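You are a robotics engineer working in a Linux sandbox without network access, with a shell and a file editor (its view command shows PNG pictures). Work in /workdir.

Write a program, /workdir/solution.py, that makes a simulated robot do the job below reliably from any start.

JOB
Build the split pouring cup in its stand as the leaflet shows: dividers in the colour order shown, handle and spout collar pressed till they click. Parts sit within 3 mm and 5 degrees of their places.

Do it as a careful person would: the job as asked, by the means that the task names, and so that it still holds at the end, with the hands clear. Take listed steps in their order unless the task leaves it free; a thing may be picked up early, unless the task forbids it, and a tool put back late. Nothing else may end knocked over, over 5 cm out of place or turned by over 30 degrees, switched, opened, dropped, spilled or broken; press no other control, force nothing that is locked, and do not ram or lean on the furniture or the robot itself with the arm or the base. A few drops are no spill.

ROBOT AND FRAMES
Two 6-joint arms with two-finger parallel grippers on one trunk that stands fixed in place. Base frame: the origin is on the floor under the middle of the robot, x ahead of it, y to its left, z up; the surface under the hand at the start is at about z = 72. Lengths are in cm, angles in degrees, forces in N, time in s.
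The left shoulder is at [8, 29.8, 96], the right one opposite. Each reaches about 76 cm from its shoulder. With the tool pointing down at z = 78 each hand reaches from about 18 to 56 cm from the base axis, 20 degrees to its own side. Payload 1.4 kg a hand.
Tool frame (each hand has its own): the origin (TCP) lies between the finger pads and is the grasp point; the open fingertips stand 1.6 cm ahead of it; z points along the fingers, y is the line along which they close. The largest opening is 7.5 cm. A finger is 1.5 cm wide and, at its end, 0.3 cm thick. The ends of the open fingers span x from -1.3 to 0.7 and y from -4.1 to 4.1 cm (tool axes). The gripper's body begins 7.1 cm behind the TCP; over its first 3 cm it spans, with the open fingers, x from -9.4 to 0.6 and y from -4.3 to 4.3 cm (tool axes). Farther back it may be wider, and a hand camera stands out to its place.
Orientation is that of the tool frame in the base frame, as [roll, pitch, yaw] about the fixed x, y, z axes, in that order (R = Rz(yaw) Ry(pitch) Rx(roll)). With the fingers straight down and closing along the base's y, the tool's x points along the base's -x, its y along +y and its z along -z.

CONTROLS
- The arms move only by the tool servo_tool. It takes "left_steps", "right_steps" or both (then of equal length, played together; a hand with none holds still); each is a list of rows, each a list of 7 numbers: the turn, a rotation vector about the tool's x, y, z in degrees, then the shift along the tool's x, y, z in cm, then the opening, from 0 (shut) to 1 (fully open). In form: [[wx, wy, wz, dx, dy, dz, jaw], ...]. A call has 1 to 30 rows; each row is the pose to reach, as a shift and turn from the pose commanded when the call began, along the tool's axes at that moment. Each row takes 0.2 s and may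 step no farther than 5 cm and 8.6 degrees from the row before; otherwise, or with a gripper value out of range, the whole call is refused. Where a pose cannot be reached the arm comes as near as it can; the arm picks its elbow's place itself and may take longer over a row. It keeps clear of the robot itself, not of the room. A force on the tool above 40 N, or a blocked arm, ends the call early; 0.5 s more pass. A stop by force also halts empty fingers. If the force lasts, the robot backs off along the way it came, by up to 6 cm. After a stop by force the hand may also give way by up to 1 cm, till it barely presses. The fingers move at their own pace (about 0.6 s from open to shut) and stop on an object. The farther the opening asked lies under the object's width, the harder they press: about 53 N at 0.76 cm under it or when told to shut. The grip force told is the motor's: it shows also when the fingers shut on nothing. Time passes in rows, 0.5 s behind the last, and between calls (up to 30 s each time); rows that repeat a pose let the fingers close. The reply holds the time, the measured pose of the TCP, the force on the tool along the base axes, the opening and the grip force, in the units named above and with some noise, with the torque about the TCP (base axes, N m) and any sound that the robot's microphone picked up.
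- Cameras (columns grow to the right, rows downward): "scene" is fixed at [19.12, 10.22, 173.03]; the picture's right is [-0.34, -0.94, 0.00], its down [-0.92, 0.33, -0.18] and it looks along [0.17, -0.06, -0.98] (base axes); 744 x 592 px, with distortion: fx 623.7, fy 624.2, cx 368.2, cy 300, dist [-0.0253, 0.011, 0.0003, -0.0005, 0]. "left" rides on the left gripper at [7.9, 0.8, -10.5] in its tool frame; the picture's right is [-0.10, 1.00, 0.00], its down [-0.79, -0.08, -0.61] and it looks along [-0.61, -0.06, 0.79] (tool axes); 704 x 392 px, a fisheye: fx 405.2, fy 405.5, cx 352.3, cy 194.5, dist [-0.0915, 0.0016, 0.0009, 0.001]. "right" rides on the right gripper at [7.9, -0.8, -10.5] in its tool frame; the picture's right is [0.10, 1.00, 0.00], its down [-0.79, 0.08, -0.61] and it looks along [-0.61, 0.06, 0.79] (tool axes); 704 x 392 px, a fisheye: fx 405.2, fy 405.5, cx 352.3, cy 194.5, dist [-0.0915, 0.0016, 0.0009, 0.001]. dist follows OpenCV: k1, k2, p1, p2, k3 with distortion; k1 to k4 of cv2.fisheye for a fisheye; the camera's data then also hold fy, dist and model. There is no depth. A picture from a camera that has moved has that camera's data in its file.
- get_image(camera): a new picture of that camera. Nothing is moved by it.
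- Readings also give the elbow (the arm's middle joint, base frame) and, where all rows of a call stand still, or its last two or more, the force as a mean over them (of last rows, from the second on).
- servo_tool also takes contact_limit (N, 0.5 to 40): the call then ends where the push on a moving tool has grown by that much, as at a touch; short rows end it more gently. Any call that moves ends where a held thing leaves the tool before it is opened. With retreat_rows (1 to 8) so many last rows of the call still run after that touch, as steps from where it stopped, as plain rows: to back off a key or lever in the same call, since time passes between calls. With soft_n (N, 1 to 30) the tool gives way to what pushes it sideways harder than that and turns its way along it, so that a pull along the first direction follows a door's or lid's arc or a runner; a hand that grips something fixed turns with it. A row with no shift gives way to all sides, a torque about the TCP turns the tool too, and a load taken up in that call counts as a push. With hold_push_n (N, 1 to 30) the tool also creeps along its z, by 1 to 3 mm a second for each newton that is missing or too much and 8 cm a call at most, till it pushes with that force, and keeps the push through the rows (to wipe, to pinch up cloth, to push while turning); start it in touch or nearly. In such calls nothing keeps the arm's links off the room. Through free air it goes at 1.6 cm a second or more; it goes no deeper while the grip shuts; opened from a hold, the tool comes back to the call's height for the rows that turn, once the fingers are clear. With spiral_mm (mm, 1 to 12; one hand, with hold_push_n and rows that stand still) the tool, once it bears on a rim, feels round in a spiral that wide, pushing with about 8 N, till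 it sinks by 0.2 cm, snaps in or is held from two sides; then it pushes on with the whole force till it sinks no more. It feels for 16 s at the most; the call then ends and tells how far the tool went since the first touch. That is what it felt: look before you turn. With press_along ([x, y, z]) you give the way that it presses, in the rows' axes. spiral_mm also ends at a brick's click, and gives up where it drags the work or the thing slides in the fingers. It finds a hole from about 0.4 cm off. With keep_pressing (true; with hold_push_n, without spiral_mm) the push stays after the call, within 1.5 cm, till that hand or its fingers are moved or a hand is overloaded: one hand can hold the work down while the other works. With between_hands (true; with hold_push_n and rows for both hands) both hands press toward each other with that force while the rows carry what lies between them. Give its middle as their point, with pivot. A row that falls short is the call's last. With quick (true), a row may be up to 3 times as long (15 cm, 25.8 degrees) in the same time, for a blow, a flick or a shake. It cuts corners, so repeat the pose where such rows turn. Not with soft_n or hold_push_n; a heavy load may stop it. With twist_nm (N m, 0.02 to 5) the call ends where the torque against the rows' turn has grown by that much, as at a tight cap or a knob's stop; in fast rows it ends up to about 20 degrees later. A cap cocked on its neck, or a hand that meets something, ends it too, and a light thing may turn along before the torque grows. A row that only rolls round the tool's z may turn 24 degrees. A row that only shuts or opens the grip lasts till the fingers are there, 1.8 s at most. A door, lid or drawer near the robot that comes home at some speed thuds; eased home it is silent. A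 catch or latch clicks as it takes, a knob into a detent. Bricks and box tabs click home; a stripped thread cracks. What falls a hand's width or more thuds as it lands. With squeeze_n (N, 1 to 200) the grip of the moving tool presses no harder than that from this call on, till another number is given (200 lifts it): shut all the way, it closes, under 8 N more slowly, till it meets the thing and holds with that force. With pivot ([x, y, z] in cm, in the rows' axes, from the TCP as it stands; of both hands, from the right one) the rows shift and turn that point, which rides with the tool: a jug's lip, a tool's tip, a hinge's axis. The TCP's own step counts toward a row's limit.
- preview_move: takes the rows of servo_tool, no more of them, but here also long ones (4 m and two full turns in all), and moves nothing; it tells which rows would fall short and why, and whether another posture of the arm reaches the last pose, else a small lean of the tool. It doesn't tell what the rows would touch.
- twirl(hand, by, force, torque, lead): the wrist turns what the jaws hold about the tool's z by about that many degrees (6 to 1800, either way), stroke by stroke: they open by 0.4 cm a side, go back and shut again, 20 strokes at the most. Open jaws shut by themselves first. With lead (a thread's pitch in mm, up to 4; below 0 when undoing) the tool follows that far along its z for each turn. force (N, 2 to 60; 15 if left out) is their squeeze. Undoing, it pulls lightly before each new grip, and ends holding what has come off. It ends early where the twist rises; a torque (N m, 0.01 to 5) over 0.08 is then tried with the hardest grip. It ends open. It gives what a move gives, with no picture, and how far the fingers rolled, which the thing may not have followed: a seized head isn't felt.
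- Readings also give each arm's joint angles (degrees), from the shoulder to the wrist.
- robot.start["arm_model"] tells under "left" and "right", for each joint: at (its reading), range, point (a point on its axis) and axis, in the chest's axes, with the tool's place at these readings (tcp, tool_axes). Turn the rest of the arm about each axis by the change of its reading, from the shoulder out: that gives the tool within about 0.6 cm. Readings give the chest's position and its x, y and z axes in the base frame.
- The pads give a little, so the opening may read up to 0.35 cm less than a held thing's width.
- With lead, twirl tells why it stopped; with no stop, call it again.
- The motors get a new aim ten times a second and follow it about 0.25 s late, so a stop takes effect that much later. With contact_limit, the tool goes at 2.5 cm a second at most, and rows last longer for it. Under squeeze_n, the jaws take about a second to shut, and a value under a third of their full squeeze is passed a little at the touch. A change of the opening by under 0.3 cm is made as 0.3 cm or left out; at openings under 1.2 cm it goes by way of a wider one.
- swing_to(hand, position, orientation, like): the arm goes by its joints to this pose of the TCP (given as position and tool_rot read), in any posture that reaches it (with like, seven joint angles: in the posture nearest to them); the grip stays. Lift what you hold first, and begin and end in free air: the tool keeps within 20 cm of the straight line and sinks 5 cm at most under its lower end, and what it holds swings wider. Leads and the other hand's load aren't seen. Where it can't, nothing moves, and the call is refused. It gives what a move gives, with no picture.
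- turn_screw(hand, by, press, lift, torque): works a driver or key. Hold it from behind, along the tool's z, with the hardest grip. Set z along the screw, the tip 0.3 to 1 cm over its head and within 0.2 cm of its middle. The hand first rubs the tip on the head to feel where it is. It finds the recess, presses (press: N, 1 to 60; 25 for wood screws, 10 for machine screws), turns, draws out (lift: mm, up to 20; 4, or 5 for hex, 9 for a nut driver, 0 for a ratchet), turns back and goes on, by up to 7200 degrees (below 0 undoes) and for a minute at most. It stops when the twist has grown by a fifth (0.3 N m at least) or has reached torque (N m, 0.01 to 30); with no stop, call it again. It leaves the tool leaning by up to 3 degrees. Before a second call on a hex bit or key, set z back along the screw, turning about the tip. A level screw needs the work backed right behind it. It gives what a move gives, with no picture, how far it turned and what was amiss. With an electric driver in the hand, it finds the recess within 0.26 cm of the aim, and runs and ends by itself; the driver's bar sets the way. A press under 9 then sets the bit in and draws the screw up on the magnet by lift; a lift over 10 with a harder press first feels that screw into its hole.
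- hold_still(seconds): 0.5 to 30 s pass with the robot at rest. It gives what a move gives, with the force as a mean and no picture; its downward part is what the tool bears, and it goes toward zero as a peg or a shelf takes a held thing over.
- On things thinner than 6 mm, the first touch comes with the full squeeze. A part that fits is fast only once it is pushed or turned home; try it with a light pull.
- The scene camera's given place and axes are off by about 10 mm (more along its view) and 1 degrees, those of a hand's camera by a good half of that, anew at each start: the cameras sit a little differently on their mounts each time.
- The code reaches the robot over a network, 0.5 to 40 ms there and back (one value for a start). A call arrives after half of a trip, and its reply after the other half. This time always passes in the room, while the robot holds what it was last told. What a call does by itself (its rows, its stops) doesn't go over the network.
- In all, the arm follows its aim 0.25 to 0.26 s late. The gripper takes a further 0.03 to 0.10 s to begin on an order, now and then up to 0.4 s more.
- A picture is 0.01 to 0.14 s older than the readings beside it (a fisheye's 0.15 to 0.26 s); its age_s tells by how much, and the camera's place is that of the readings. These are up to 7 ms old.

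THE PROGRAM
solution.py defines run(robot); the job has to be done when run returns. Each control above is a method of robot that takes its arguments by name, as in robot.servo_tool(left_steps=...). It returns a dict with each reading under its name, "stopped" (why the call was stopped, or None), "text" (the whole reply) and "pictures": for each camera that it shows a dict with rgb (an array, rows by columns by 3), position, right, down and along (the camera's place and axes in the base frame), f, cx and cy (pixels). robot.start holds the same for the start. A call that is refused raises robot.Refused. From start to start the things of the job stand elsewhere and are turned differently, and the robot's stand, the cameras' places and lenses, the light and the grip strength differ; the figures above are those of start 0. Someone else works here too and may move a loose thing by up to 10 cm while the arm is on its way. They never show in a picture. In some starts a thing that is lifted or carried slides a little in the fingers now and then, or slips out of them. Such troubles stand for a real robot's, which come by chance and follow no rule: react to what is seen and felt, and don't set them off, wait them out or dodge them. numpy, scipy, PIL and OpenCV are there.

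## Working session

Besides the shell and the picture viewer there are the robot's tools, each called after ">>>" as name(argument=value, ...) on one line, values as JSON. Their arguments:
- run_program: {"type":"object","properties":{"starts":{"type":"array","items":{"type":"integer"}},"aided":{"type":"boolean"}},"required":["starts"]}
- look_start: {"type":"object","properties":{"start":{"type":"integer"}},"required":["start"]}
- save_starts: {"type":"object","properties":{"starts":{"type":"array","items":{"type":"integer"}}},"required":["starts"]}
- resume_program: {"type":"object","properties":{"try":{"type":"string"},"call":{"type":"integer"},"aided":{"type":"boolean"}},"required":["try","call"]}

Start 0 reads:
t: 0.0
left_position: [39.06, 27.11, 94.16]
left_tool_rot: [179.7, 0.4, 179.5]
left_contact_force: [-0.3, -0.1, -1.0]
left_ft_torque: [0.04, 0.0, 0.02]
left_width: 7.49
left_grip_force: 0.2
left_joint angles: [4.6, 22.9, 0.0, 85.6, 71.1, 90.3, 4.1]
left_elbow: [18.21, 29.0, 120.29]
right_position: [27.17, -3.38, 94.11]
right_tool_rot: [180.0, 0.5, -179.7]
right_contact_force: [-0.2, 0.1, 0.4]
right_ft_torque: [0.0, 0.0, 0.03]
right_width: 7.49
right_grip_force: 0.1
right_joint angles: [46.3, 21.5, 0.0, 87.7, 70.5, 90.4, 46.0]
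right_elbow: [14.09, -21.59, 120.59]
chest position: [-0.01, -0.01, 95.98]
chest axes: [[1.0, 0.0004, 0.0], [-0.0004, 1.0, 0.0], [0.0, 0.0, 1.0]]
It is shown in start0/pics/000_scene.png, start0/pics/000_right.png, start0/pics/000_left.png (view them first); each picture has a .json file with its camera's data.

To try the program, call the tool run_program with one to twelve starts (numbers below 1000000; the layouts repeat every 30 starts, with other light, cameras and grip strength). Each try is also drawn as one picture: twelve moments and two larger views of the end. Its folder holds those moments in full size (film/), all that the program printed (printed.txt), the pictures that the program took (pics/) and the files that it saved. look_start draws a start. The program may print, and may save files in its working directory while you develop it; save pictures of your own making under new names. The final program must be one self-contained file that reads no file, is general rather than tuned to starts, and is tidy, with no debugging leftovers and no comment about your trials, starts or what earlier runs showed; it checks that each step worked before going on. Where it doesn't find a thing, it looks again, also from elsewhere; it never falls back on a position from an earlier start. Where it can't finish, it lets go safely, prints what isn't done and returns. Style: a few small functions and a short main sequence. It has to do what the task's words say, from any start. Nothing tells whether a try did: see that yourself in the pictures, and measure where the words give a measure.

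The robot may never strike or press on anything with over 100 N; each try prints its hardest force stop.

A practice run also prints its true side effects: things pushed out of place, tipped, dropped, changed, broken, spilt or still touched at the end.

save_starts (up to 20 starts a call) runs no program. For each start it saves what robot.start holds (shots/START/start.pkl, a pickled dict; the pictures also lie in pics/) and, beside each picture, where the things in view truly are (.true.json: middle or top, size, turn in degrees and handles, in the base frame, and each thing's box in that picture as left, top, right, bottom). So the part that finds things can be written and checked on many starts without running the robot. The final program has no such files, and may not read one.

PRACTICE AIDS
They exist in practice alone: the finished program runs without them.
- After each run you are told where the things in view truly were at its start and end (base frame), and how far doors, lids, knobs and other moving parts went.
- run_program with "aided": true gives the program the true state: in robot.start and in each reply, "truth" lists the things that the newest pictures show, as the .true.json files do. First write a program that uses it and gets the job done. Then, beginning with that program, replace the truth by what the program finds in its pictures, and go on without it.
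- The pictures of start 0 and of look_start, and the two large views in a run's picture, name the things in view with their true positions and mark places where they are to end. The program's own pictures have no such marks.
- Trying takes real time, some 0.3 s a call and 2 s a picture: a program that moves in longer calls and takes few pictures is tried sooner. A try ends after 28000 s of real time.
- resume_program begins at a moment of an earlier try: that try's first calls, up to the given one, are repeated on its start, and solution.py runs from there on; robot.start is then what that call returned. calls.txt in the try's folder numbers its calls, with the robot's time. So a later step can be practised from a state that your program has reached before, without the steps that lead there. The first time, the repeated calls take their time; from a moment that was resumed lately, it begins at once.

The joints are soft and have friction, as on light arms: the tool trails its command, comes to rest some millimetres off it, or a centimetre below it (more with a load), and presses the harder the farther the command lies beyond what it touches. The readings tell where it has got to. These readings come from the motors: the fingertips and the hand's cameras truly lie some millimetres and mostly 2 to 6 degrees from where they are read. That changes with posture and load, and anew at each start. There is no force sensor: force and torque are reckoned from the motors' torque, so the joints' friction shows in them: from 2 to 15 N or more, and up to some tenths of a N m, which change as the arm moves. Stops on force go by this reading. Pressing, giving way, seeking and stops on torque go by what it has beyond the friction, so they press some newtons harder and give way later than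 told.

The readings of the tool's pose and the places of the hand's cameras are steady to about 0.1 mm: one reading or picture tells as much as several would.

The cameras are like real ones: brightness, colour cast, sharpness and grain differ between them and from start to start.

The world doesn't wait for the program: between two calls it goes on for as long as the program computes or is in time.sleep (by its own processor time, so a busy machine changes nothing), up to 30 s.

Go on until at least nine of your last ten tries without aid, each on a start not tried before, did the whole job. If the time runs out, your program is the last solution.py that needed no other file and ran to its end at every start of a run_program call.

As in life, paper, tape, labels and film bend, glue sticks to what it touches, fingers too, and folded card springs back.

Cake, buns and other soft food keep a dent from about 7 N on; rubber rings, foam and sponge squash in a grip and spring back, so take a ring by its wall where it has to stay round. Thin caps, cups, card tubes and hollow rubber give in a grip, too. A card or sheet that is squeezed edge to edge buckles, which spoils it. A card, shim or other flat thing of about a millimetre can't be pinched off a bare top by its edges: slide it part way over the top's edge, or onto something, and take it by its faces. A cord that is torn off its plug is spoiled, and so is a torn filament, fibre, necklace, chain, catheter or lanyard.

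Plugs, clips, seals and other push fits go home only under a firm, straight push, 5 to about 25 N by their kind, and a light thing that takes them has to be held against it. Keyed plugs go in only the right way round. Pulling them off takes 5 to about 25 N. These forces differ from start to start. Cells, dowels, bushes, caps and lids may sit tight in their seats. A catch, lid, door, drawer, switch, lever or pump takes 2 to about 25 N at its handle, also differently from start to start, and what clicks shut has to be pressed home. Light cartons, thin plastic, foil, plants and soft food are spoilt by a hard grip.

```bash
cd /workdir && ls -laR . | head -50 && cat start0/pics/*.json; nproc; python3 -c "import cv2, scipy, numpy; print(cv2.__version__, scipy.__version__, numpy.__version__)"; python3 --version; pip list 2>/dev/null
```

```text
.:
total 16
drwxr-xr-x  4 agent agent 4096 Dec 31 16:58 .
drwxr-xr-x 22 root  root  4096 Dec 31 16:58 ..
drwxr-xr-x  2 agent agent 4096 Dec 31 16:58 pics
drwxr-xr-x  3 agent agent 4096 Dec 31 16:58 start0

./pics:
total 8
drwxr-xr-x 2 agent agent 4096 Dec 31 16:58 .
drwxr-xr-x 4 agent agent 4096 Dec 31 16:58 ..

./start0:
total 12
drwxr-xr-x 3 agent agent 4096 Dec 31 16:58 .
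drwxr-xr-x 4 agent agent 4096 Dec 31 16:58 ..
drwxr-xr-x 2 agent agent 4096 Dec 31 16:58 pics

./start0/pics:
total 1440
drwxr-xr-x 2 agent agent   4096 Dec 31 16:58 .
drwxr-xr-x 3 agent agent   4096 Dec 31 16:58 ..
-rw-r--r-- 1 agent agent    271 Jan  1  1970 000_left.json
-rw-r--r-- 1 agent agent 427998 Jan  1  1970 000_left.png
-rw-r--r-- 1 agent agent    271 Jan  1  1970 000_right.json
-rw-r--r-- 1 agent agent 371621 Jan  1  1970 000_right.png
-rw-r--r-- 1 agent agent    275 Jan  1  1970 000_scene.json
-rw-r--r-- 1 agent agent 649386 Jan  1  1970 000_scene.png
{"position": [31.05, 27.9, 104.61], "right": [0.1073, 0.9942, 0.0054], "down": [0.7832, -0.0879, 0.6156], "along": [0.6126, -0.0619, -0.7881], "f": 405.2, "cx": 352.3, "cy": 194.5, "fy": 405.5, "dist": [-0.0915, 0.0016, 0.0009, 0.001], "model": "fisheye", "age_s": 0.246}{"position": [19.03, -4.21, 104.55], "right": [-0.1023, 0.9948, -0.0015], "down": [0.7822, 0.0813, 0.6177], "along": [0.6145, 0.062, -0.7864], "f": 405.2, "cx": 352.3, "cy": 194.5, "fy": 405.5, "dist": [-0.0915, 0.0016, 0.0009, 0.001], "model": "fisheye", "age_s": 0.192}{"position": [19.12, 10.22, 173.03], "right": [-0.3391, -0.9407, 0.0], "down": [-0.9249, 0.3334, -0.1826], "along": [0.1717, -0.0619, -0.9832], "f": 623.7, "cx": 368.2, "cy": 300.0, "fy": 624.2, "dist": [-0.0253, 0.011, 0.0003, -0.0005, 0], "model": "radial", "age_s": 0.102}2
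4.12.0 1.16.1 2.3.5
Python 3.13.15
```

View /workdir/start0/pics/000_scene.png

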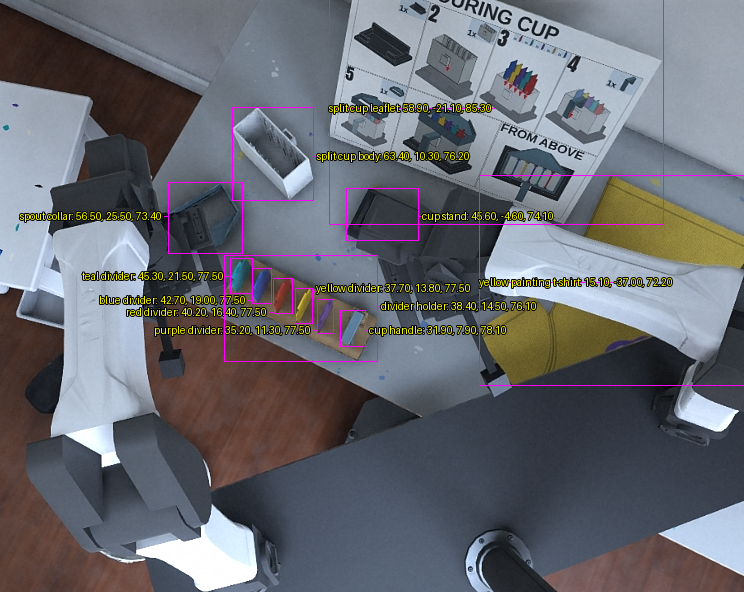

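View /workdir/start0/pics/000_right.png

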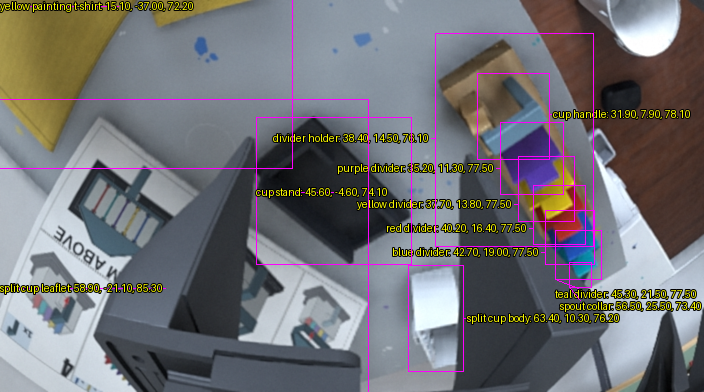

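View /workdir/start0/pics/000_left.png

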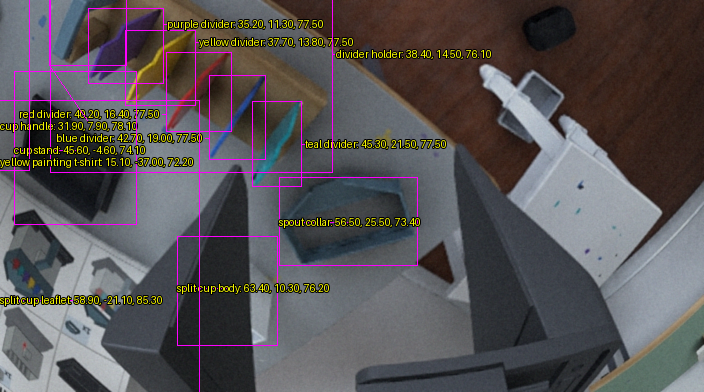

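>>> save_starts(starts=[0,1,2,3,4,5,6,7,8,9,10,11,12,13,14,15,16,17,18,19])

```text
shots/0: start.pkl, pics/000_scene.true.json, pics/000_right.true.json, pics/000_left.true.json
shots/1: start.pkl, pics/000_scene.true.json, pics/000_right.true.json, pics/000_left.true.json
shots/2: start.pkl, pics/000_scene.true.json, pics/000_right.true.json, pics/000_left.true.json
shots/3: start.pkl, pics/000_scene.true.json, pics/000_right.true.json, pics/000_left.true.json
shots/4: start.pkl, pics/000_scene.true.json, pics/000_right.true.json, pics/000_left.true.json
shots/5: start.pkl, pics/000_scene.true.json, pics/000_right.true.json, pics/000_left.true.json
shots/6: start.pkl, pics/000_scene.true.json, pics/000_right.true.json, pics/000_left.true.json
shots/7: start.pkl, pics/000_scene.true.json, pics/000_right.true.json, pics/000_left.true.json
shots/8: start.pkl, pics/000_scene.true.json, pics/000_right.true.json, pics/000_left.true.json
shots/9: start.pkl, pics/000_scene.true.json, pics/000_right.true.json, pics/000_left.true.json
shots/10: start.pkl, pics/000_scene.true.json, pics/000_right.true.json, pics/000_left.true.json
shots/11: start.pkl, pics/000_scene.true.json, pics/000_right.true.json, pics/000_left.true.json
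shots/12: start.pkl, pics/000_scene.true.json, pics/000_right.true.json, pics/000_left.true.json
shots/13: start.pkl, pics/000_scene.true.json, pics/000_right.true.json, pics/000_left.true.json
shots/14: start.pkl, pics/000_scene.true.json, pics/000_right.true.json, pics/000_left.true.json
shots/15: start.pkl, pics/000_scene.true.json, pics/000_right.true.json, pics/000_left.true.json
shots/16: start.pkl, pics/000_scene.true.json, pics/000_right.true.json, pics/000_left.true.json
shots/17: start.pkl, pics/000_scene.true.json, pics/000_right.true.json, pics/000_left.true.json
shots/18: start.pkl, pics/000_scene.true.json, pics/000_right.true.json, pics/000_left.true.json
shots/19: start.pkl, pics/000_scene.true.json, pics/000_right.true.json, pics/000_left.true.json
```

```bash
cd /workdir && ls -R shots/0; cat shots/0/pics/000_scene.true.json; python3 -c "
import pickle
s=pickle.load(open('shots/0/start.pkl','rb'))
for k,v in s.items():
    if k=='pictures':
        for c,p in v.items(): print(c,{a:(b if a!='rgb' else b.shape) for a,b in p.items()})
    else: print(k,v)
"
```

```text
shots/0:
pics
start.pkl

shots/0/pics:
000_left.json
000_left.png
000_left.true.json
000_right.json
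000_right.png
000_right.true.json
000_scene.json
000_scene.png
000_scene.true.json
{"time_s": 0.0, "things": [{"name": "split cup body", "centre": [63.4, 10.3, 76.2], "size": [12.0, 6.7, 8.5], "yaw": 25.0, "tilt": 0, "foot_top_z": [72.0, 80.5], "box": [232, 107, 313, 200]}, {"name": "blue divider", "centre": [42.7, 19.0, 77.5], "size": [0.3, 4.7, 9.9], "yaw": -135.0, "tilt": 2, "foot_top_z": [72.6, 82.5], "box": [252, 268, 271, 303]}, {"name": "yellow divider", "centre": [37.7, 13.8, 77.5], "size": [0.3, 4.7, 9.9], "yaw": -135.0, "tilt": 2, "foot_top_z": [72.6, 82.5], "box": [295, 288, 312, 323]}, {"name": "purple divider", "centre": [35.2, 11.3, 77.5], "size": [0.3, 4.7, 9.9], "yaw": -135.0, "tilt": 2, "foot_top_z": [72.6, 82.5], "box": [317, 299, 333, 333]}, {"name": "teal divider", "centre": [45.3, 21.5, 77.5], "size": [0.3, 4.7, 9.9], "yaw": -135.0, "tilt": 2, "foot_top_z": [72.6, 82.5], "box": [230, 258, 252, 293]}, {"name": "red divider", "centre": [40.2, 16.4, 77.5], "size": [0.3, 4.7, 9.9], "yaw": -135.0, "tilt": 2, "foot_top_z": [72.6, 82.5], "box": [273, 278, 292, 313]}, {"name": "cup handle", "centre": [31.9, 7.9, 78.1], "size": [1.6, 5.0, 6.0], "yaw": -135.0, "tilt": 3, "foot_top_z": [75.0, 81.2], "box": [340, 310, 365, 346]}, {"name": "spout collar", "centre": [56.5, 25.5, 73.4], "size": [12.5, 9.0, 2.8], "yaw": 103.0, "tilt": 0, "foot_top_z": [72.0, 74.8], "box": [168, 182, 242, 253]}, {"name": "divider holder", "centre": [38.4, 14.5, 76.1], "size": [23.6, 7.2, 8.2], "yaw": -135.0, "tilt": 0, "foot_top_z": [72.0, 80.2], "box": [224, 255, 377, 361]}, {"name": "cup stand", "centre": [45.6, -4.6, 74.1], "size": [15.2, 8.6, 4.2], "yaw": -135.0, "tilt": 0, "foot_top_z": [72.0, 76.2], "box": [346, 188, 418, 240]}, {"name": "split cup leaflet", "centre": [58.9, -21.1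, 85.3], "size": [42.0, 19.3, 26.5], "yaw": -130.0, "tilt": 0, "foot_top_z": [72.0, 98.5], "box": [329, -3, 663, 224]}, {"name": "yellow painting t-shirt", "centre": [15.1, -37.0, 72.2], "corners": [[43.3, -41.6, 72.2], [24.8, -11.1, 72.3], [-10.8, -46.8, 72.3], [19.7, -65.2, 72.2]], "top_z": 72.8, "own_corners": [[19.7, -65.2, 72.2], [43.3, -41.6, 72.2], [24.8, -11.1, 72.3], [-10.8, -46.8, 72.3]], "lies_open": 1.0, "neck": [0.8, -22.7, 72.2], "box": [479, 175, 749, 385]}]}stopped None
text t: 0.0
left_position: [39.06, 27.11, 94.16]
left_tool_rot: [179.7, 0.4, 179.5]
left_contact_force: [-0.3, -0.1, -1.0]
left_ft_torque: [0.04, 0.0, 0.02]
left_width: 7.49
left_grip_force: 0.2
left_joint angles: [4.6, 22.9, 0.0, 85.6, 71.1, 90.3, 4.1]
left_elbow: [18.21, 29.0, 120.29]
right_position: [27.17, -3.38, 94.11]
right_tool_rot: [180.0, 0.5, -179.7]
right_contact_force: [-0.2, 0.1, 0.4]
right_ft_torque: [0.0, 0.0, 0.03]
right_width: 7.49
right_grip_force: 0.1
right_joint angles: [46.3, 21.5, 0.0, 87.7, 70.5, 90.4, 46.0]
right_elbow: [14.09, -21.59, 120.59]
chest position: [-0.01, -0.01, 95.98]
chest axes: [[1.0, 0.0004, 0.0], [-0.0004, 1.0, 0.0], [0.0, 0.0, 1.0]]
t 0.0
left_position [39.06, 27.11, 94.16]
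left_tool_rot [179.7, 0.4, 179.5]
left_contact_force [-0.3, -0.1, -1.0]
left_ft_torque [0.04, 0.0, 0.02]
left_width 7.49
left_grip_force 0.2
left_joint angles [4.6, 22.9, 0.0, 85.6, 71.1, 90.3, 4.1]
left_elbow [18.21, 29.0, 120.29]
right_position [27.17, -3.38, 94.11]
right_tool_rot [180.0, 0.5, -179.7]
right_contact_force [-0.2, 0.1, 0.4]
right_ft_torque [0.0, 0.0, 0.03]
right_width 7.49
right_grip_force 0.1
right_joint angles [46.3, 21.5, 0.0, 87.7, 70.5, 90.4, 46.0]
right_elbow [14.09, -21.59, 120.59]
chest position [-0.01, -0.01, 95.98]
chest axes [[1.0, 0.0004, 0.0], [-0.0004, 1.0, 0.0], [0.0, 0.0, 1.0]]
scene {'position': array([ 19.12,  10.22, 173.03]), 'right': array([-0.3391, -0.9407,  0.    ]), 'down': array([-0.9249,  0.3334, -0.1826]), 'along': array([ 0.1717, -0.0619, -0.9832]), 'f': 623.7, 'cx': 368.2, 'cy': 300.0, 'fy': 624.2, 'dist': array([-0.0253,  0.011 ,  0.0003, -0.0005,  0.    ]), 'model': 'radial', 'age_s': 0.102, 'rgb': (592, 744, 3)}
right {'position': array([ 19.03,  -4.21, 104.55]), 'right': array([-0.1023,  0.9948, -0.0015]), 'down': array([0.7822, 0.0813, 0.6177]), 'along': array([ 0.6145,  0.062 , -0.7864]), 'f': 405.2, 'cx': 352.3, 'cy': 194.5, 'fy': 405.5, 'dist': array([-0.0915,  0.0016,  0.0009,  0.001 ]), 'model': 'fisheye', 'age_s': 0.192, 'rgb': (392, 704, 3)}
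left {'position': array([ 31.05,  27.9 , 104.61]), 'right': array([0.1073, 0.9942, 0.0054]), 'down': array([ 0.7832, -0.0879,  0.6156]), 'along': array([ 0.6126, -0.0619, -0.7881]), 'f': 405.2, 'cx': 352.3, 'cy': 194.5, 'fy': 405.5, 'dist': array([-0.0915,  0.0016,  0.0009,  0.001 ]), 'model': 'fisheye', 'age_s': 0.246, 'rgb': (392, 704, 3)}
arm_model {'left': {'at': [4.61, 22.93, 0.0, 85.61, 71.13, 90.3, 4.07], 'range': [[-148.0, 173.0], [-88.0, 118.0], [0.0, 0.0], [2.0, 175.0], [-88.0, 88.0], [2.0, 178.0], [-118.0, 118.0]], 'point': [[6.0, 30.0, -4.09], [7.99, 29.84, 0.0], [7.99, 29.84, 0.0], [18.25, 29.01, 24.31], [43.3, 26.99, 22.21], [47.28, 26.67, 14.84], [43.37, 27.0, 11.28]], 'axis': [[0.0, 0.0, -1.0], [0.0804, 0.9968, 0.0], [0.0, 0.0, 0.0], [0.0804, 0.9968, 0.0], [0.0804, 0.9968, 0.0], [0.9967, -0.0804, 0.0058], [-0.0062, -0.0048, 1.0]], 'slides': [False, False, False, False, False, False, False], 'tcp': [39.05, 27.11, -1.84], 'tool_axes': [[-0.9999, 0.0094, -0.0062], [0.0094, 0.9999, 0.0048], [0.0062, 0.0048, -1.0]]}, 'right': {'at': [46.34, 21.47, 0.0, 87.68, 70.54, 90.37, 46.03], 'range': [[-148.0, 173.0], [-88.0, 118.0], [0.0, 0.0], [2.0, 175.0], [-88.0, 88.0], [2.0, 178.0], [-118.0, 118.0]], 'point': [[6.0, -30.0, -4.09], [7.38, -28.55, 0.0], [7.38, -28.55, 0.0], [14.05, -21.56, 24.57], [31.39, -3.39, 22.2], [34.14, -0.51, 14.82], [31.45, -3.37, 11.27]], 'axis': [[0.0, 0.0, 1.0], [-0.7235, 0.6904, 0.0], [0.0, 0.0, 0.0], [-0.7235, 0.6904, 0.0], [-0.7235, 0.6904, 0.0], [-0.6904, -0.7234, -0.0053], [0.0084, -0.0006, -1.0]], 'slides': [False, False, False, False, False, False, False], 'tcp': [27.16, -3.4, -1.87], 'tool_axes': [[-1.0, -0.0054, -0.0084], [-0.0054, 1.0, -0.0007], [0.0084, -0.0006, -1.0]]}}
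```

>>> save_starts(starts=[20,21,22,23,24,25,26,27,28,29])

```text
shots/20: start.pkl, pics/000_scene.true.json, pics/000_right.true.json, pics/000_left.true.json
shots/21: start.pkl, pics/000_scene.true.json, pics/000_right.true.json, pics/000_left.true.json
shots/22: start.pkl, pics/000_scene.true.json, pics/000_right.true.json, pics/000_left.true.json
shots/23: start.pkl, pics/000_scene.true.json, pics/000_right.true.json, pics/000_left.true.json
shots/24: start.pkl, pics/000_scene.true.json, pics/000_right.true.json, pics/000_left.true.json
shots/25: start.pkl, pics/000_scene.true.json, pics/000_right.true.json, pics/000_left.true.json
shots/26: start.pkl, pics/000_scene.true.json, pics/000_right.true.json, pics/000_left.true.json
shots/27: start.pkl, pics/000_scene.true.json, pics/000_right.true.json, pics/000_left.true.json
shots/28: start.pkl, pics/000_scene.true.json, pics/000_right.true.json, pics/000_left.true.json
shots/29: start.pkl, pics/000_scene.true.json, pics/000_right.true.json, pics/000_left.true.json
```

```bash
cd /workdir && mkdir -p dev v && cat > dev/mont.py <<'E'
import pickle, numpy as np, cv2, json
from PIL import Image
def load(s): return pickle.load(open(f'/workdir/shots/{s}/start.pkl','rb'))
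for b in range(5):
    ims=[load(s)['pictures']['scene']['rgb'] for s in range(b*6,b*6+6)]
    m=np.vstack([np.hstack(ims[:3]),np.hstack(ims[3:])])
    Image.fromarray(m).save(f'v/m{b}.png')
for s in range(30):
    t={}
    for c in ['scene','left','right']:
        for th in json.load(open(f'shots/{s}/pics/000_{c}.true.json'))['things']: t[th['name']]=th
    st=load(s)
    print('==',s, st['left_position'],st['right_position'],st['chest position'], st['pictures']['scene']['position'], st['pictures']['scene']['along'], st['pictures']['scene']['rgb'].shape)
    for n,th in t.items():
        print('   ',n,th.get('centre'),th.get('size'),th.get('yaw'),th.get('tilt'),th.get('foot_top_z'))
E
python3 dev/mont.py > v/truth.txt; head -130 v/truth.txt
```

```text
== 0 [39.06, 27.11, 94.16] [27.17, -3.38, 94.11] [-0.01, -0.01, 95.98] [ 19.12  10.22 173.03] [ 0.1717 -0.0619 -0.9832] (592, 744, 3)
    split cup body [63.4, 10.3, 76.2] [12.0, 6.7, 8.5] 25.0 0 [72.0, 80.5]
    blue divider [42.7, 19.0, 77.5] [0.3, 4.7, 9.9] -135.0 2 [72.6, 82.5]
    yellow divider [37.7, 13.8, 77.5] [0.3, 4.7, 9.9] -135.0 2 [72.6, 82.5]
    purple divider [35.2, 11.3, 77.5] [0.3, 4.7, 9.9] -135.0 2 [72.6, 82.5]
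    teal divider [45.3, 21.5, 77.5] [0.3, 4.7, 9.9] -135.0 2 [72.6, 82.5]
    red divider [40.2, 16.4, 77.5] [0.3, 4.7, 9.9] -135.0 2 [72.6, 82.5]
    cup handle [31.9, 7.9, 78.1] [1.6, 5.0, 6.0] -135.0 3 [75.0, 81.2]
    spout collar [56.5, 25.5, 73.4] [12.5, 9.0, 2.8] 103.0 0 [72.0, 74.8]
    divider holder [38.4, 14.5, 76.1] [23.6, 7.2, 8.2] -135.0 0 [72.0, 80.2]
    cup stand [45.6, -4.6, 74.1] [15.2, 8.6, 4.2] -135.0 0 [72.0, 76.2]
    split cup leaflet [58.9, -21.1, 85.3] [42.0, 19.3, 26.5] -130.0 0 [72.0, 98.5]
    yellow painting t-shirt [15.1, -37.0, 72.2] None None None None
== 1 [34.71, 24.8, 97.31] [27.0, -3.55, 94.18] [-0.01, 0.0, 96.01] [ 58.14  77.45 140.11] [-0.1618 -0.7383 -0.6548] (592, 744, 3)
    split cup body [65.9, 11.9, 76.2] [12.0, 6.7, 8.5] -25.0 0 [72.0, 80.5]
    blue divider [45.6, 18.0, 77.5] [0.3, 4.7, 9.9] -138.0 2 [72.6, 82.5]
    yellow divider [40.2, 13.2, 77.5] [0.3, 4.7, 9.9] -138.0 2 [72.6, 82.5]
    purple divider [37.5, 10.8, 77.5] [0.3, 4.7, 9.9] -138.0 2 [72.6, 82.5]
    teal divider [48.3, 20.4, 77.5] [0.3, 4.7, 9.9] -138.0 2 [72.6, 82.5]
    red divider [42.9, 15.6, 77.5] [0.3, 4.7, 9.9] -138.0 2 [72.6, 82.5]
    cup handle [34.1, 7.7, 78.1] [1.6, 5.0, 6.0] -138.0 3 [75.0, 81.2]
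    spout collar [60.7, 31.1, 73.4] [12.5, 9.0, 2.8] -108.0 0 [72.0, 74.8]
    divider holder [41.0, 13.9, 76.1] [23.6, 7.2, 8.2] -138.0 0 [72.0, 80.2]
    cup stand [52.7, 2.5, 74.1] [15.2, 8.6, 4.2] -135.0 0 [72.0, 76.2]
    yellow painting t-shirt [22.2, -29.9, 72.2] None None None None
== 2 [31.41, 23.96, 94.09] [32.79, -6.47, 94.21] [0.0, -0.0, 96.01] [ 89.46 109.08 155.32] [-0.3217 -0.7626 -0.5612] (592, 744, 3)
    split cup body [69.0, 17.6, 76.2] [12.0, 6.7, 8.5] -135.0 0 [72.0, 80.5]
    blue divider [44.5, 16.8, 77.5] [0.3, 4.7, 9.9] -134.0 2 [72.6, 82.5]
    yellow divider [39.5, 11.6, 77.5] [0.3, 4.7, 9.9] -134.0 2 [72.6, 82.5]
    purple divider [37.0, 9.0, 77.5] [0.3, 4.7, 9.9] -134.0 2 [72.6, 82.5]
    teal divider [47.0, 19.4, 77.5] [0.3, 4.7, 9.9] -134.0 2 [72.6, 82.5]
    red divider [42.0, 14.2, 77.5] [0.3, 4.7, 9.9] -134.0 2 [72.6, 82.5]
    cup handle [33.8, 5.6, 78.1] [1.6, 5.0, 6.0] -134.0 3 [75.0, 81.2]
    spout collar [58.0, 27.9, 73.4] [12.5, 9.0, 2.8] -18.0 0 [72.0, 74.8]
    divider holder [40.2, 12.3, 76.1] [23.6, 7.2, 8.2] -134.0 0 [72.0, 80.2]
    yellow painting t-shirt [25.7, -26.4, 72.2] None None None None
    cup stand [56.2, 6.0, 74.1] [15.2, 8.6, 4.2] -135.0 0 [72.0, 76.2]
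== 3 [29.92, 14.58, 98.03] [32.17, -9.05, 94.17] [-0.01, 0.0, 96.0] [ 56.88  69.95 140.8 ] [-0.1826 -0.7516 -0.6338] (592, 744, 3)
    split cup body [64.2, 9.3, 76.2] [12.0, 6.7, 8.5] -125.0 0 [72.0, 80.5]
    blue divider [45.5, 7.3, 77.5] [0.3, 4.7, 9.9] -134.0 2 [72.6, 82.5]
    yellow divider [40.4, 2.2, 77.5] [0.3, 4.7, 9.9] -134.0 2 [72.6, 82.5]
    purple divider [37.9, -0.4, 77.5] [0.3, 4.7, 9.9] -134.0 2 [72.6, 82.5]
    teal divider [48.0, 9.9, 77.5] [0.3, 4.7, 9.9] -134.0 2 [72.6, 82.5]
    red divider [42.9, 4.7, 77.5] [0.3, 4.7, 9.9] -134.0 2 [72.6, 82.5]
    cup handle [34.7, -3.8, 78.1] [1.6, 5.0, 6.0] -134.0 3 [75.0, 81.2]
    spout collar [56.3, 19.7, 73.4] [12.5, 9.0, 2.8] 60.0 0 [72.0, 74.8]
    divider holder [41.1, 2.9, 76.1] [23.6, 7.2, 8.2] -134.0 0 [72.0, 80.2]
    cup stand [49.1, -8.1, 74.1] [15.2, 8.6, 4.2] -135.0 0 [72.0, 76.2]
    split cup leaflet [60.3, -24.6, 85.3] [42.0, 19.3, 26.5] -133.0 0 [72.0, 98.5]
    yellow painting t-shirt [18.6, -40.6, 72.2] None None None None
== 4 [37.91, 19.26, 94.18] [36.94, -13.97, 94.16] [-0.0, -0.01, 96.02] [ 71.16  73.14 138.18] [-0.2293 -0.757  -0.6119] (592, 744, 3)
    split cup body [70.9, 18.4, 76.2] [12.0, 6.7, 8.5] 63.0 0 [72.0, 80.5]
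    blue divider [50.9, 8.1, 77.5] [0.3, 4.7, 9.9] -143.0 2 [72.6, 82.5]
    yellow divider [45.1, 3.7, 77.5] [0.3, 4.7, 9.9] -143.0 2 [72.6, 82.5]
    purple divider [42.2, 1.6, 77.5] [0.3, 4.7, 9.9] -143.0 2 [72.6, 82.5]
    teal divider [53.7, 10.2, 77.5] [0.3, 4.7, 9.9] -143.0 2 [72.6, 82.5]
    red divider [48.0, 5.9, 77.5] [0.3, 4.7, 9.9] -143.0 2 [72.6, 82.5]
    cup handle [38.5, -1.3, 78.1] [1.6, 5.0, 6.0] -143.0 3 [75.0, 81.2]
    spout collar [56.6, 24.1, 73.4] [12.5, 9.0, 2.8] 84.0 0 [72.0, 74.8]
    divider holder [45.9, 4.3, 76.1] [23.6, 7.2, 8.2] -143.0 0 [72.0, 80.2]
    cup stand [56.2, -1.1, 74.1] [15.2, 8.6, 4.2] -135.0 0 [72.0, 76.2]
    yellow painting t-shirt [25.7, -33.5, 72.2] None None None None
== 5 [35.49, 17.5, 94.17] [34.26, -19.08, 94.14] [0.01, 0.01, 96.02] [-18.65  12.49 135.24] [ 0.8199 -0.101  -0.5635] (592, 744, 3)
    split cup body [62.8, 1.1, 76.2] [12.0, 6.7, 8.5] -153.0 0 [72.0, 80.5]
    blue divider [46.1, 5.6, 77.5] [0.3, 4.7, 9.9] -141.0 2 [72.6, 82.5]
    yellow divider [40.5, 1.1, 77.5] [0.3, 4.7, 9.9] -141.0 2 [72.6, 82.5]
    purple divider [37.7, -1.2, 77.5] [0.3, 4.7, 9.9] -141.0 2 [72.6, 82.5]
    teal divider [49.0, 7.8, 77.5] [0.3, 4.7, 9.9] -141.0 2 [72.6, 82.5]
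    red divider [43.3, 3.3, 77.5] [0.3, 4.7, 9.9] -141.0 2 [72.6, 82.5]
    cup handle [34.1, -4.2, 78.1] [1.6, 5.0, 6.0] -141.0 3 [75.0, 81.2]
    spout collar [61.1, 17.8, 73.4] [12.5, 9.0, 2.8] -114.0 0 [72.0, 74.8]
    cup stand [49.1, -15.2, 74.1] [15.2, 8.6, 4.2] -135.0 0 [72.0, 76.2]
    divider holder [41.3, 1.7, 76.1] [23.6, 7.2, 8.2] -141.0 0 [72.0, 80.2]
    split cup leaflet [66.0, -26.8, 85.3] [42.0, 19.3, 26.5] -142.0 0 [72.0, 98.5]
    yellow painting t-shirt [18.6, -47.6, 72.2] None None None None
== 6 [28.47, 17.3, 99.65] [32.6, -6.91, 94.2] [-0.01, 0.01, 96.01] [ 83.3   97.47 154.9 ] [-0.2709 -0.7597 -0.5911] (592, 744, 3)
    split cup body [74.5, 16.2, 76.2] [12.0, 6.7, 8.5] -129.0 0 [72.0, 80.5]
    blue divider [52.8, 11.0, 77.5] [0.3, 4.7, 9.9] -133.0 2 [72.6, 82.5]
    yellow divider [47.8, 5.8, 77.5] [0.3, 4.7, 9.9] -133.0 2 [72.6, 82.5]
    purple divider [45.3, 3.2, 77.5] [0.3, 4.7, 9.9] -133.0 2 [72.6, 82.5]
    teal divider [55.2, 13.6, 77.5] [0.3, 4.7, 9.9] -133.0 2 [72.6, 82.5]
    red divider [50.3, 8.4, 77.5] [0.3, 4.7, 9.9] -133.0 2 [72.6, 82.5]
    cup handle [42.2, -0.3, 78.1] [1.6, 5.0, 6.0] -133.0 3 [75.0, 81.2]
    spout collar [62.8, 23.4, 73.4] [12.5, 9.0, 2.8] 71.0 0 [72.0, 74.8]
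    divider holder [48.5, 6.5, 76.1] [23.6, 7.2, 8.2] -133.0 0 [72.0, 80.2]
    yellow painting t-shirt [29.2, -30.0, 72.2] None None None None
    cup stand [59.8, 2.5, 74.1] [15.2, 8.6, 4.2] -135.0 0 [72.0, 76.2]
    split cup leaflet [74.6, -10.5, 85.3] [42.0, 19.3, 26.5] -136.0 0 [72.0, 98.5]
== 7 [33.61, 20.43, 94.04] [31.99, -9.49, 94.17] [0.01, 0.01, 96.01] [ 80.07  63.53 139.18] [-0.4102 -0.6653 -0.6237] (592, 744, 3)
    split cup body [69.6, 8.0, 76.2] [12.0, 6.7, 8.5] -131.0 0 [72.0, 80.5]
    blue divider [41.2, 8.3, 77.5] [0.3, 4.7, 9.9] -144.0 2 [72.6, 82.5]
    yellow divider [35.4, 4.0, 77.5] [0.3, 4.7, 9.9] -144.0 2 [72.6, 82.5]
    purple divider [32.5, 1.9, 77.5] [0.3, 4.7, 9.9] -144.0 2 [72.6, 82.5]
    teal divider [44.1, 10.4, 77.5] [0.3, 4.7, 9.9] -144.0 2 [72.6, 82.5]
    red divider [38.3, 6.2, 77.5] [0.3, 4.7, 9.9] -144.0 2 [72.6, 82.5]
    cup handle [28.7, -0.9, 78.1] [1.6, 5.0, 6.0] -144.0 3 [75.0, 81.2]
    spout collar [56.6, 20.5, 73.4] [12.5, 9.0, 2.8] -71.0 0 [72.0, 74.8]
    divider holder [36.2, 4.6, 76.1] [23.6, 7.2, 8.2] -144.0 0 [72.0, 80.2]
    cup stand [52.7, -4.6, 74.1] [15.2, 8.6, 4.2] -135.0 0 [72.0, 76.2]
    yellow painting t-shirt [22.2, -37.0, 72.2] None None None None
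    split cup leaflet [73.8, -14.4, 85.3] [42.0, 19.3, 26.5] -135.0 0 [72.0, 98.5]
== 8 [38.87, 19.33, 94.19] [25.94, -8.54, 100.12] [-0.0, -0.0, 96.0] [ 27.19  29.13 203.37] [ 0.1737 -0.188  -0.9667] (592, 744, 3)
    split cup body [63.0, 8.5, 76.2] [12.0, 6.7, 8.5] -44.0 0 [72.0, 80.5]
    blue divider [45.7, 5.6, 77.5] [0.3, 4.7, 9.9] -159.0 2 [72.6, 82.5]
    yellow divider [39.0, 3.0, 77.5] [0.3, 4.7, 9.9] -159.0 2 [72.6, 82.5]
    purple divider [35.6, 1.7, 77.5] [0.3, 4.7, 9.9] -159.0 2 [72.6, 82.5]
    teal divider [49.0, 6.9, 77.5] [0.3, 4.7, 9.9] -159.0 2 [72.6, 82.5]
    red divider [42.3, 4.3, 77.5] [0.3, 4.7, 9.9] -159.0 2 [72.6, 82.5]
    cup handle [31.2, 0.0, 78.1] [1.6, 5.0, 6.0] -159.0 3 [75.0, 81.2]
    spout collar [55.2, 21.2, 73.4] [12.5, 9.0, 2.8] -140.0 0 [72.0, 74.8]
    divider holder [39.9, 3.4, 76.1] [23.6, 7.2, 8.2] -159.0 0 [72.0, 80.2]
    cup stand [49.1, -8.1, 74.1] [15.2, 8.6, 4.2] -135.0 0 [72.0, 76.2]
    yellow painting t-shirt [18.6, -40.6, 72.2] None None None None
== 9 [28.75, 16.91, 98.67] [31.97, -9.58, 94.2] [-0.0, -0.01, 96.03] [ 68.04  71.39 135.86] [-0.2001 -0.7843 -0.5872] (592, 744, 3)
    split cup body [72.9, 5.4, 76.2] [12.0, 6.7, 8.5] -130.0 0 [72.0, 80.5]
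    blue divider [49.4, 10.2, 77.5] [0.3, 4.7, 9.9] -124.0 2 [72.6, 82.5]
    yellow divider [45.4, 4.2, 77.5] [0.3, 4.7, 9.9] -124.0 2 [72.6, 82.5]
    purple divider [43.3, 1.3, 77.5] [0.3, 4.7, 9.9] -124.0 2 [72.6, 82.5]
    teal divider [51.5, 13.1, 77.5] [0.3, 4.7, 9.9] -124.0 2 [72.6, 82.5]
    red divider [47.4, 7.2, 77.5] [0.3, 4.7, 9.9] -124.0 2 [72.6, 82.5]
    cup handle [40.7, -2.7, 78.1] [1.6, 5.0, 6.0] -124.0 3 [75.0, 81.2]
    spout collar [66.1, 18.9, 73.4] [12.5, 9.0, 2.8] 103.0 0 [72.0, 74.8]
    divider holder [45.9, 5.1, 76.1] [23.6, 7.2, 8.2] -124.0 0 [72.0, 80.2]
    cup stand [56.2, -8.1, 74.1] [15.2, 8.6, 4.2] -135.0 0 [72.0, 76.2]
    yellow painting t-shirt [25.7, -40.6, 72.2] None None None None
== 10 [31.82, 23.42, 101.98] [32.15, -8.64, 94.2] [0.01, 0.01, 96.01] [ 33.   -33.44 154.72] [ 0.2     0.571  -0.7962] (592, 744, 3)
    split cup body [63.8, 32.1, 76.2] [12.0, 6.7, 8.5] 30.0 0 [72.0, 80.5]
    blue divider [47.0, 7.2, 77.5] [0.3, 4.7, 9.9] -90.0 2 [72.6, 82.5]
    yellow divider [47.1, 0.0, 77.5] [0.3, 4.7, 9.9] -90.0 2 [72.6, 82.5]
    purple divider [47.1, -3.6, 77.5] [0.3, 4.7, 9.9] -90.0 2 [72.6, 82.5]
```

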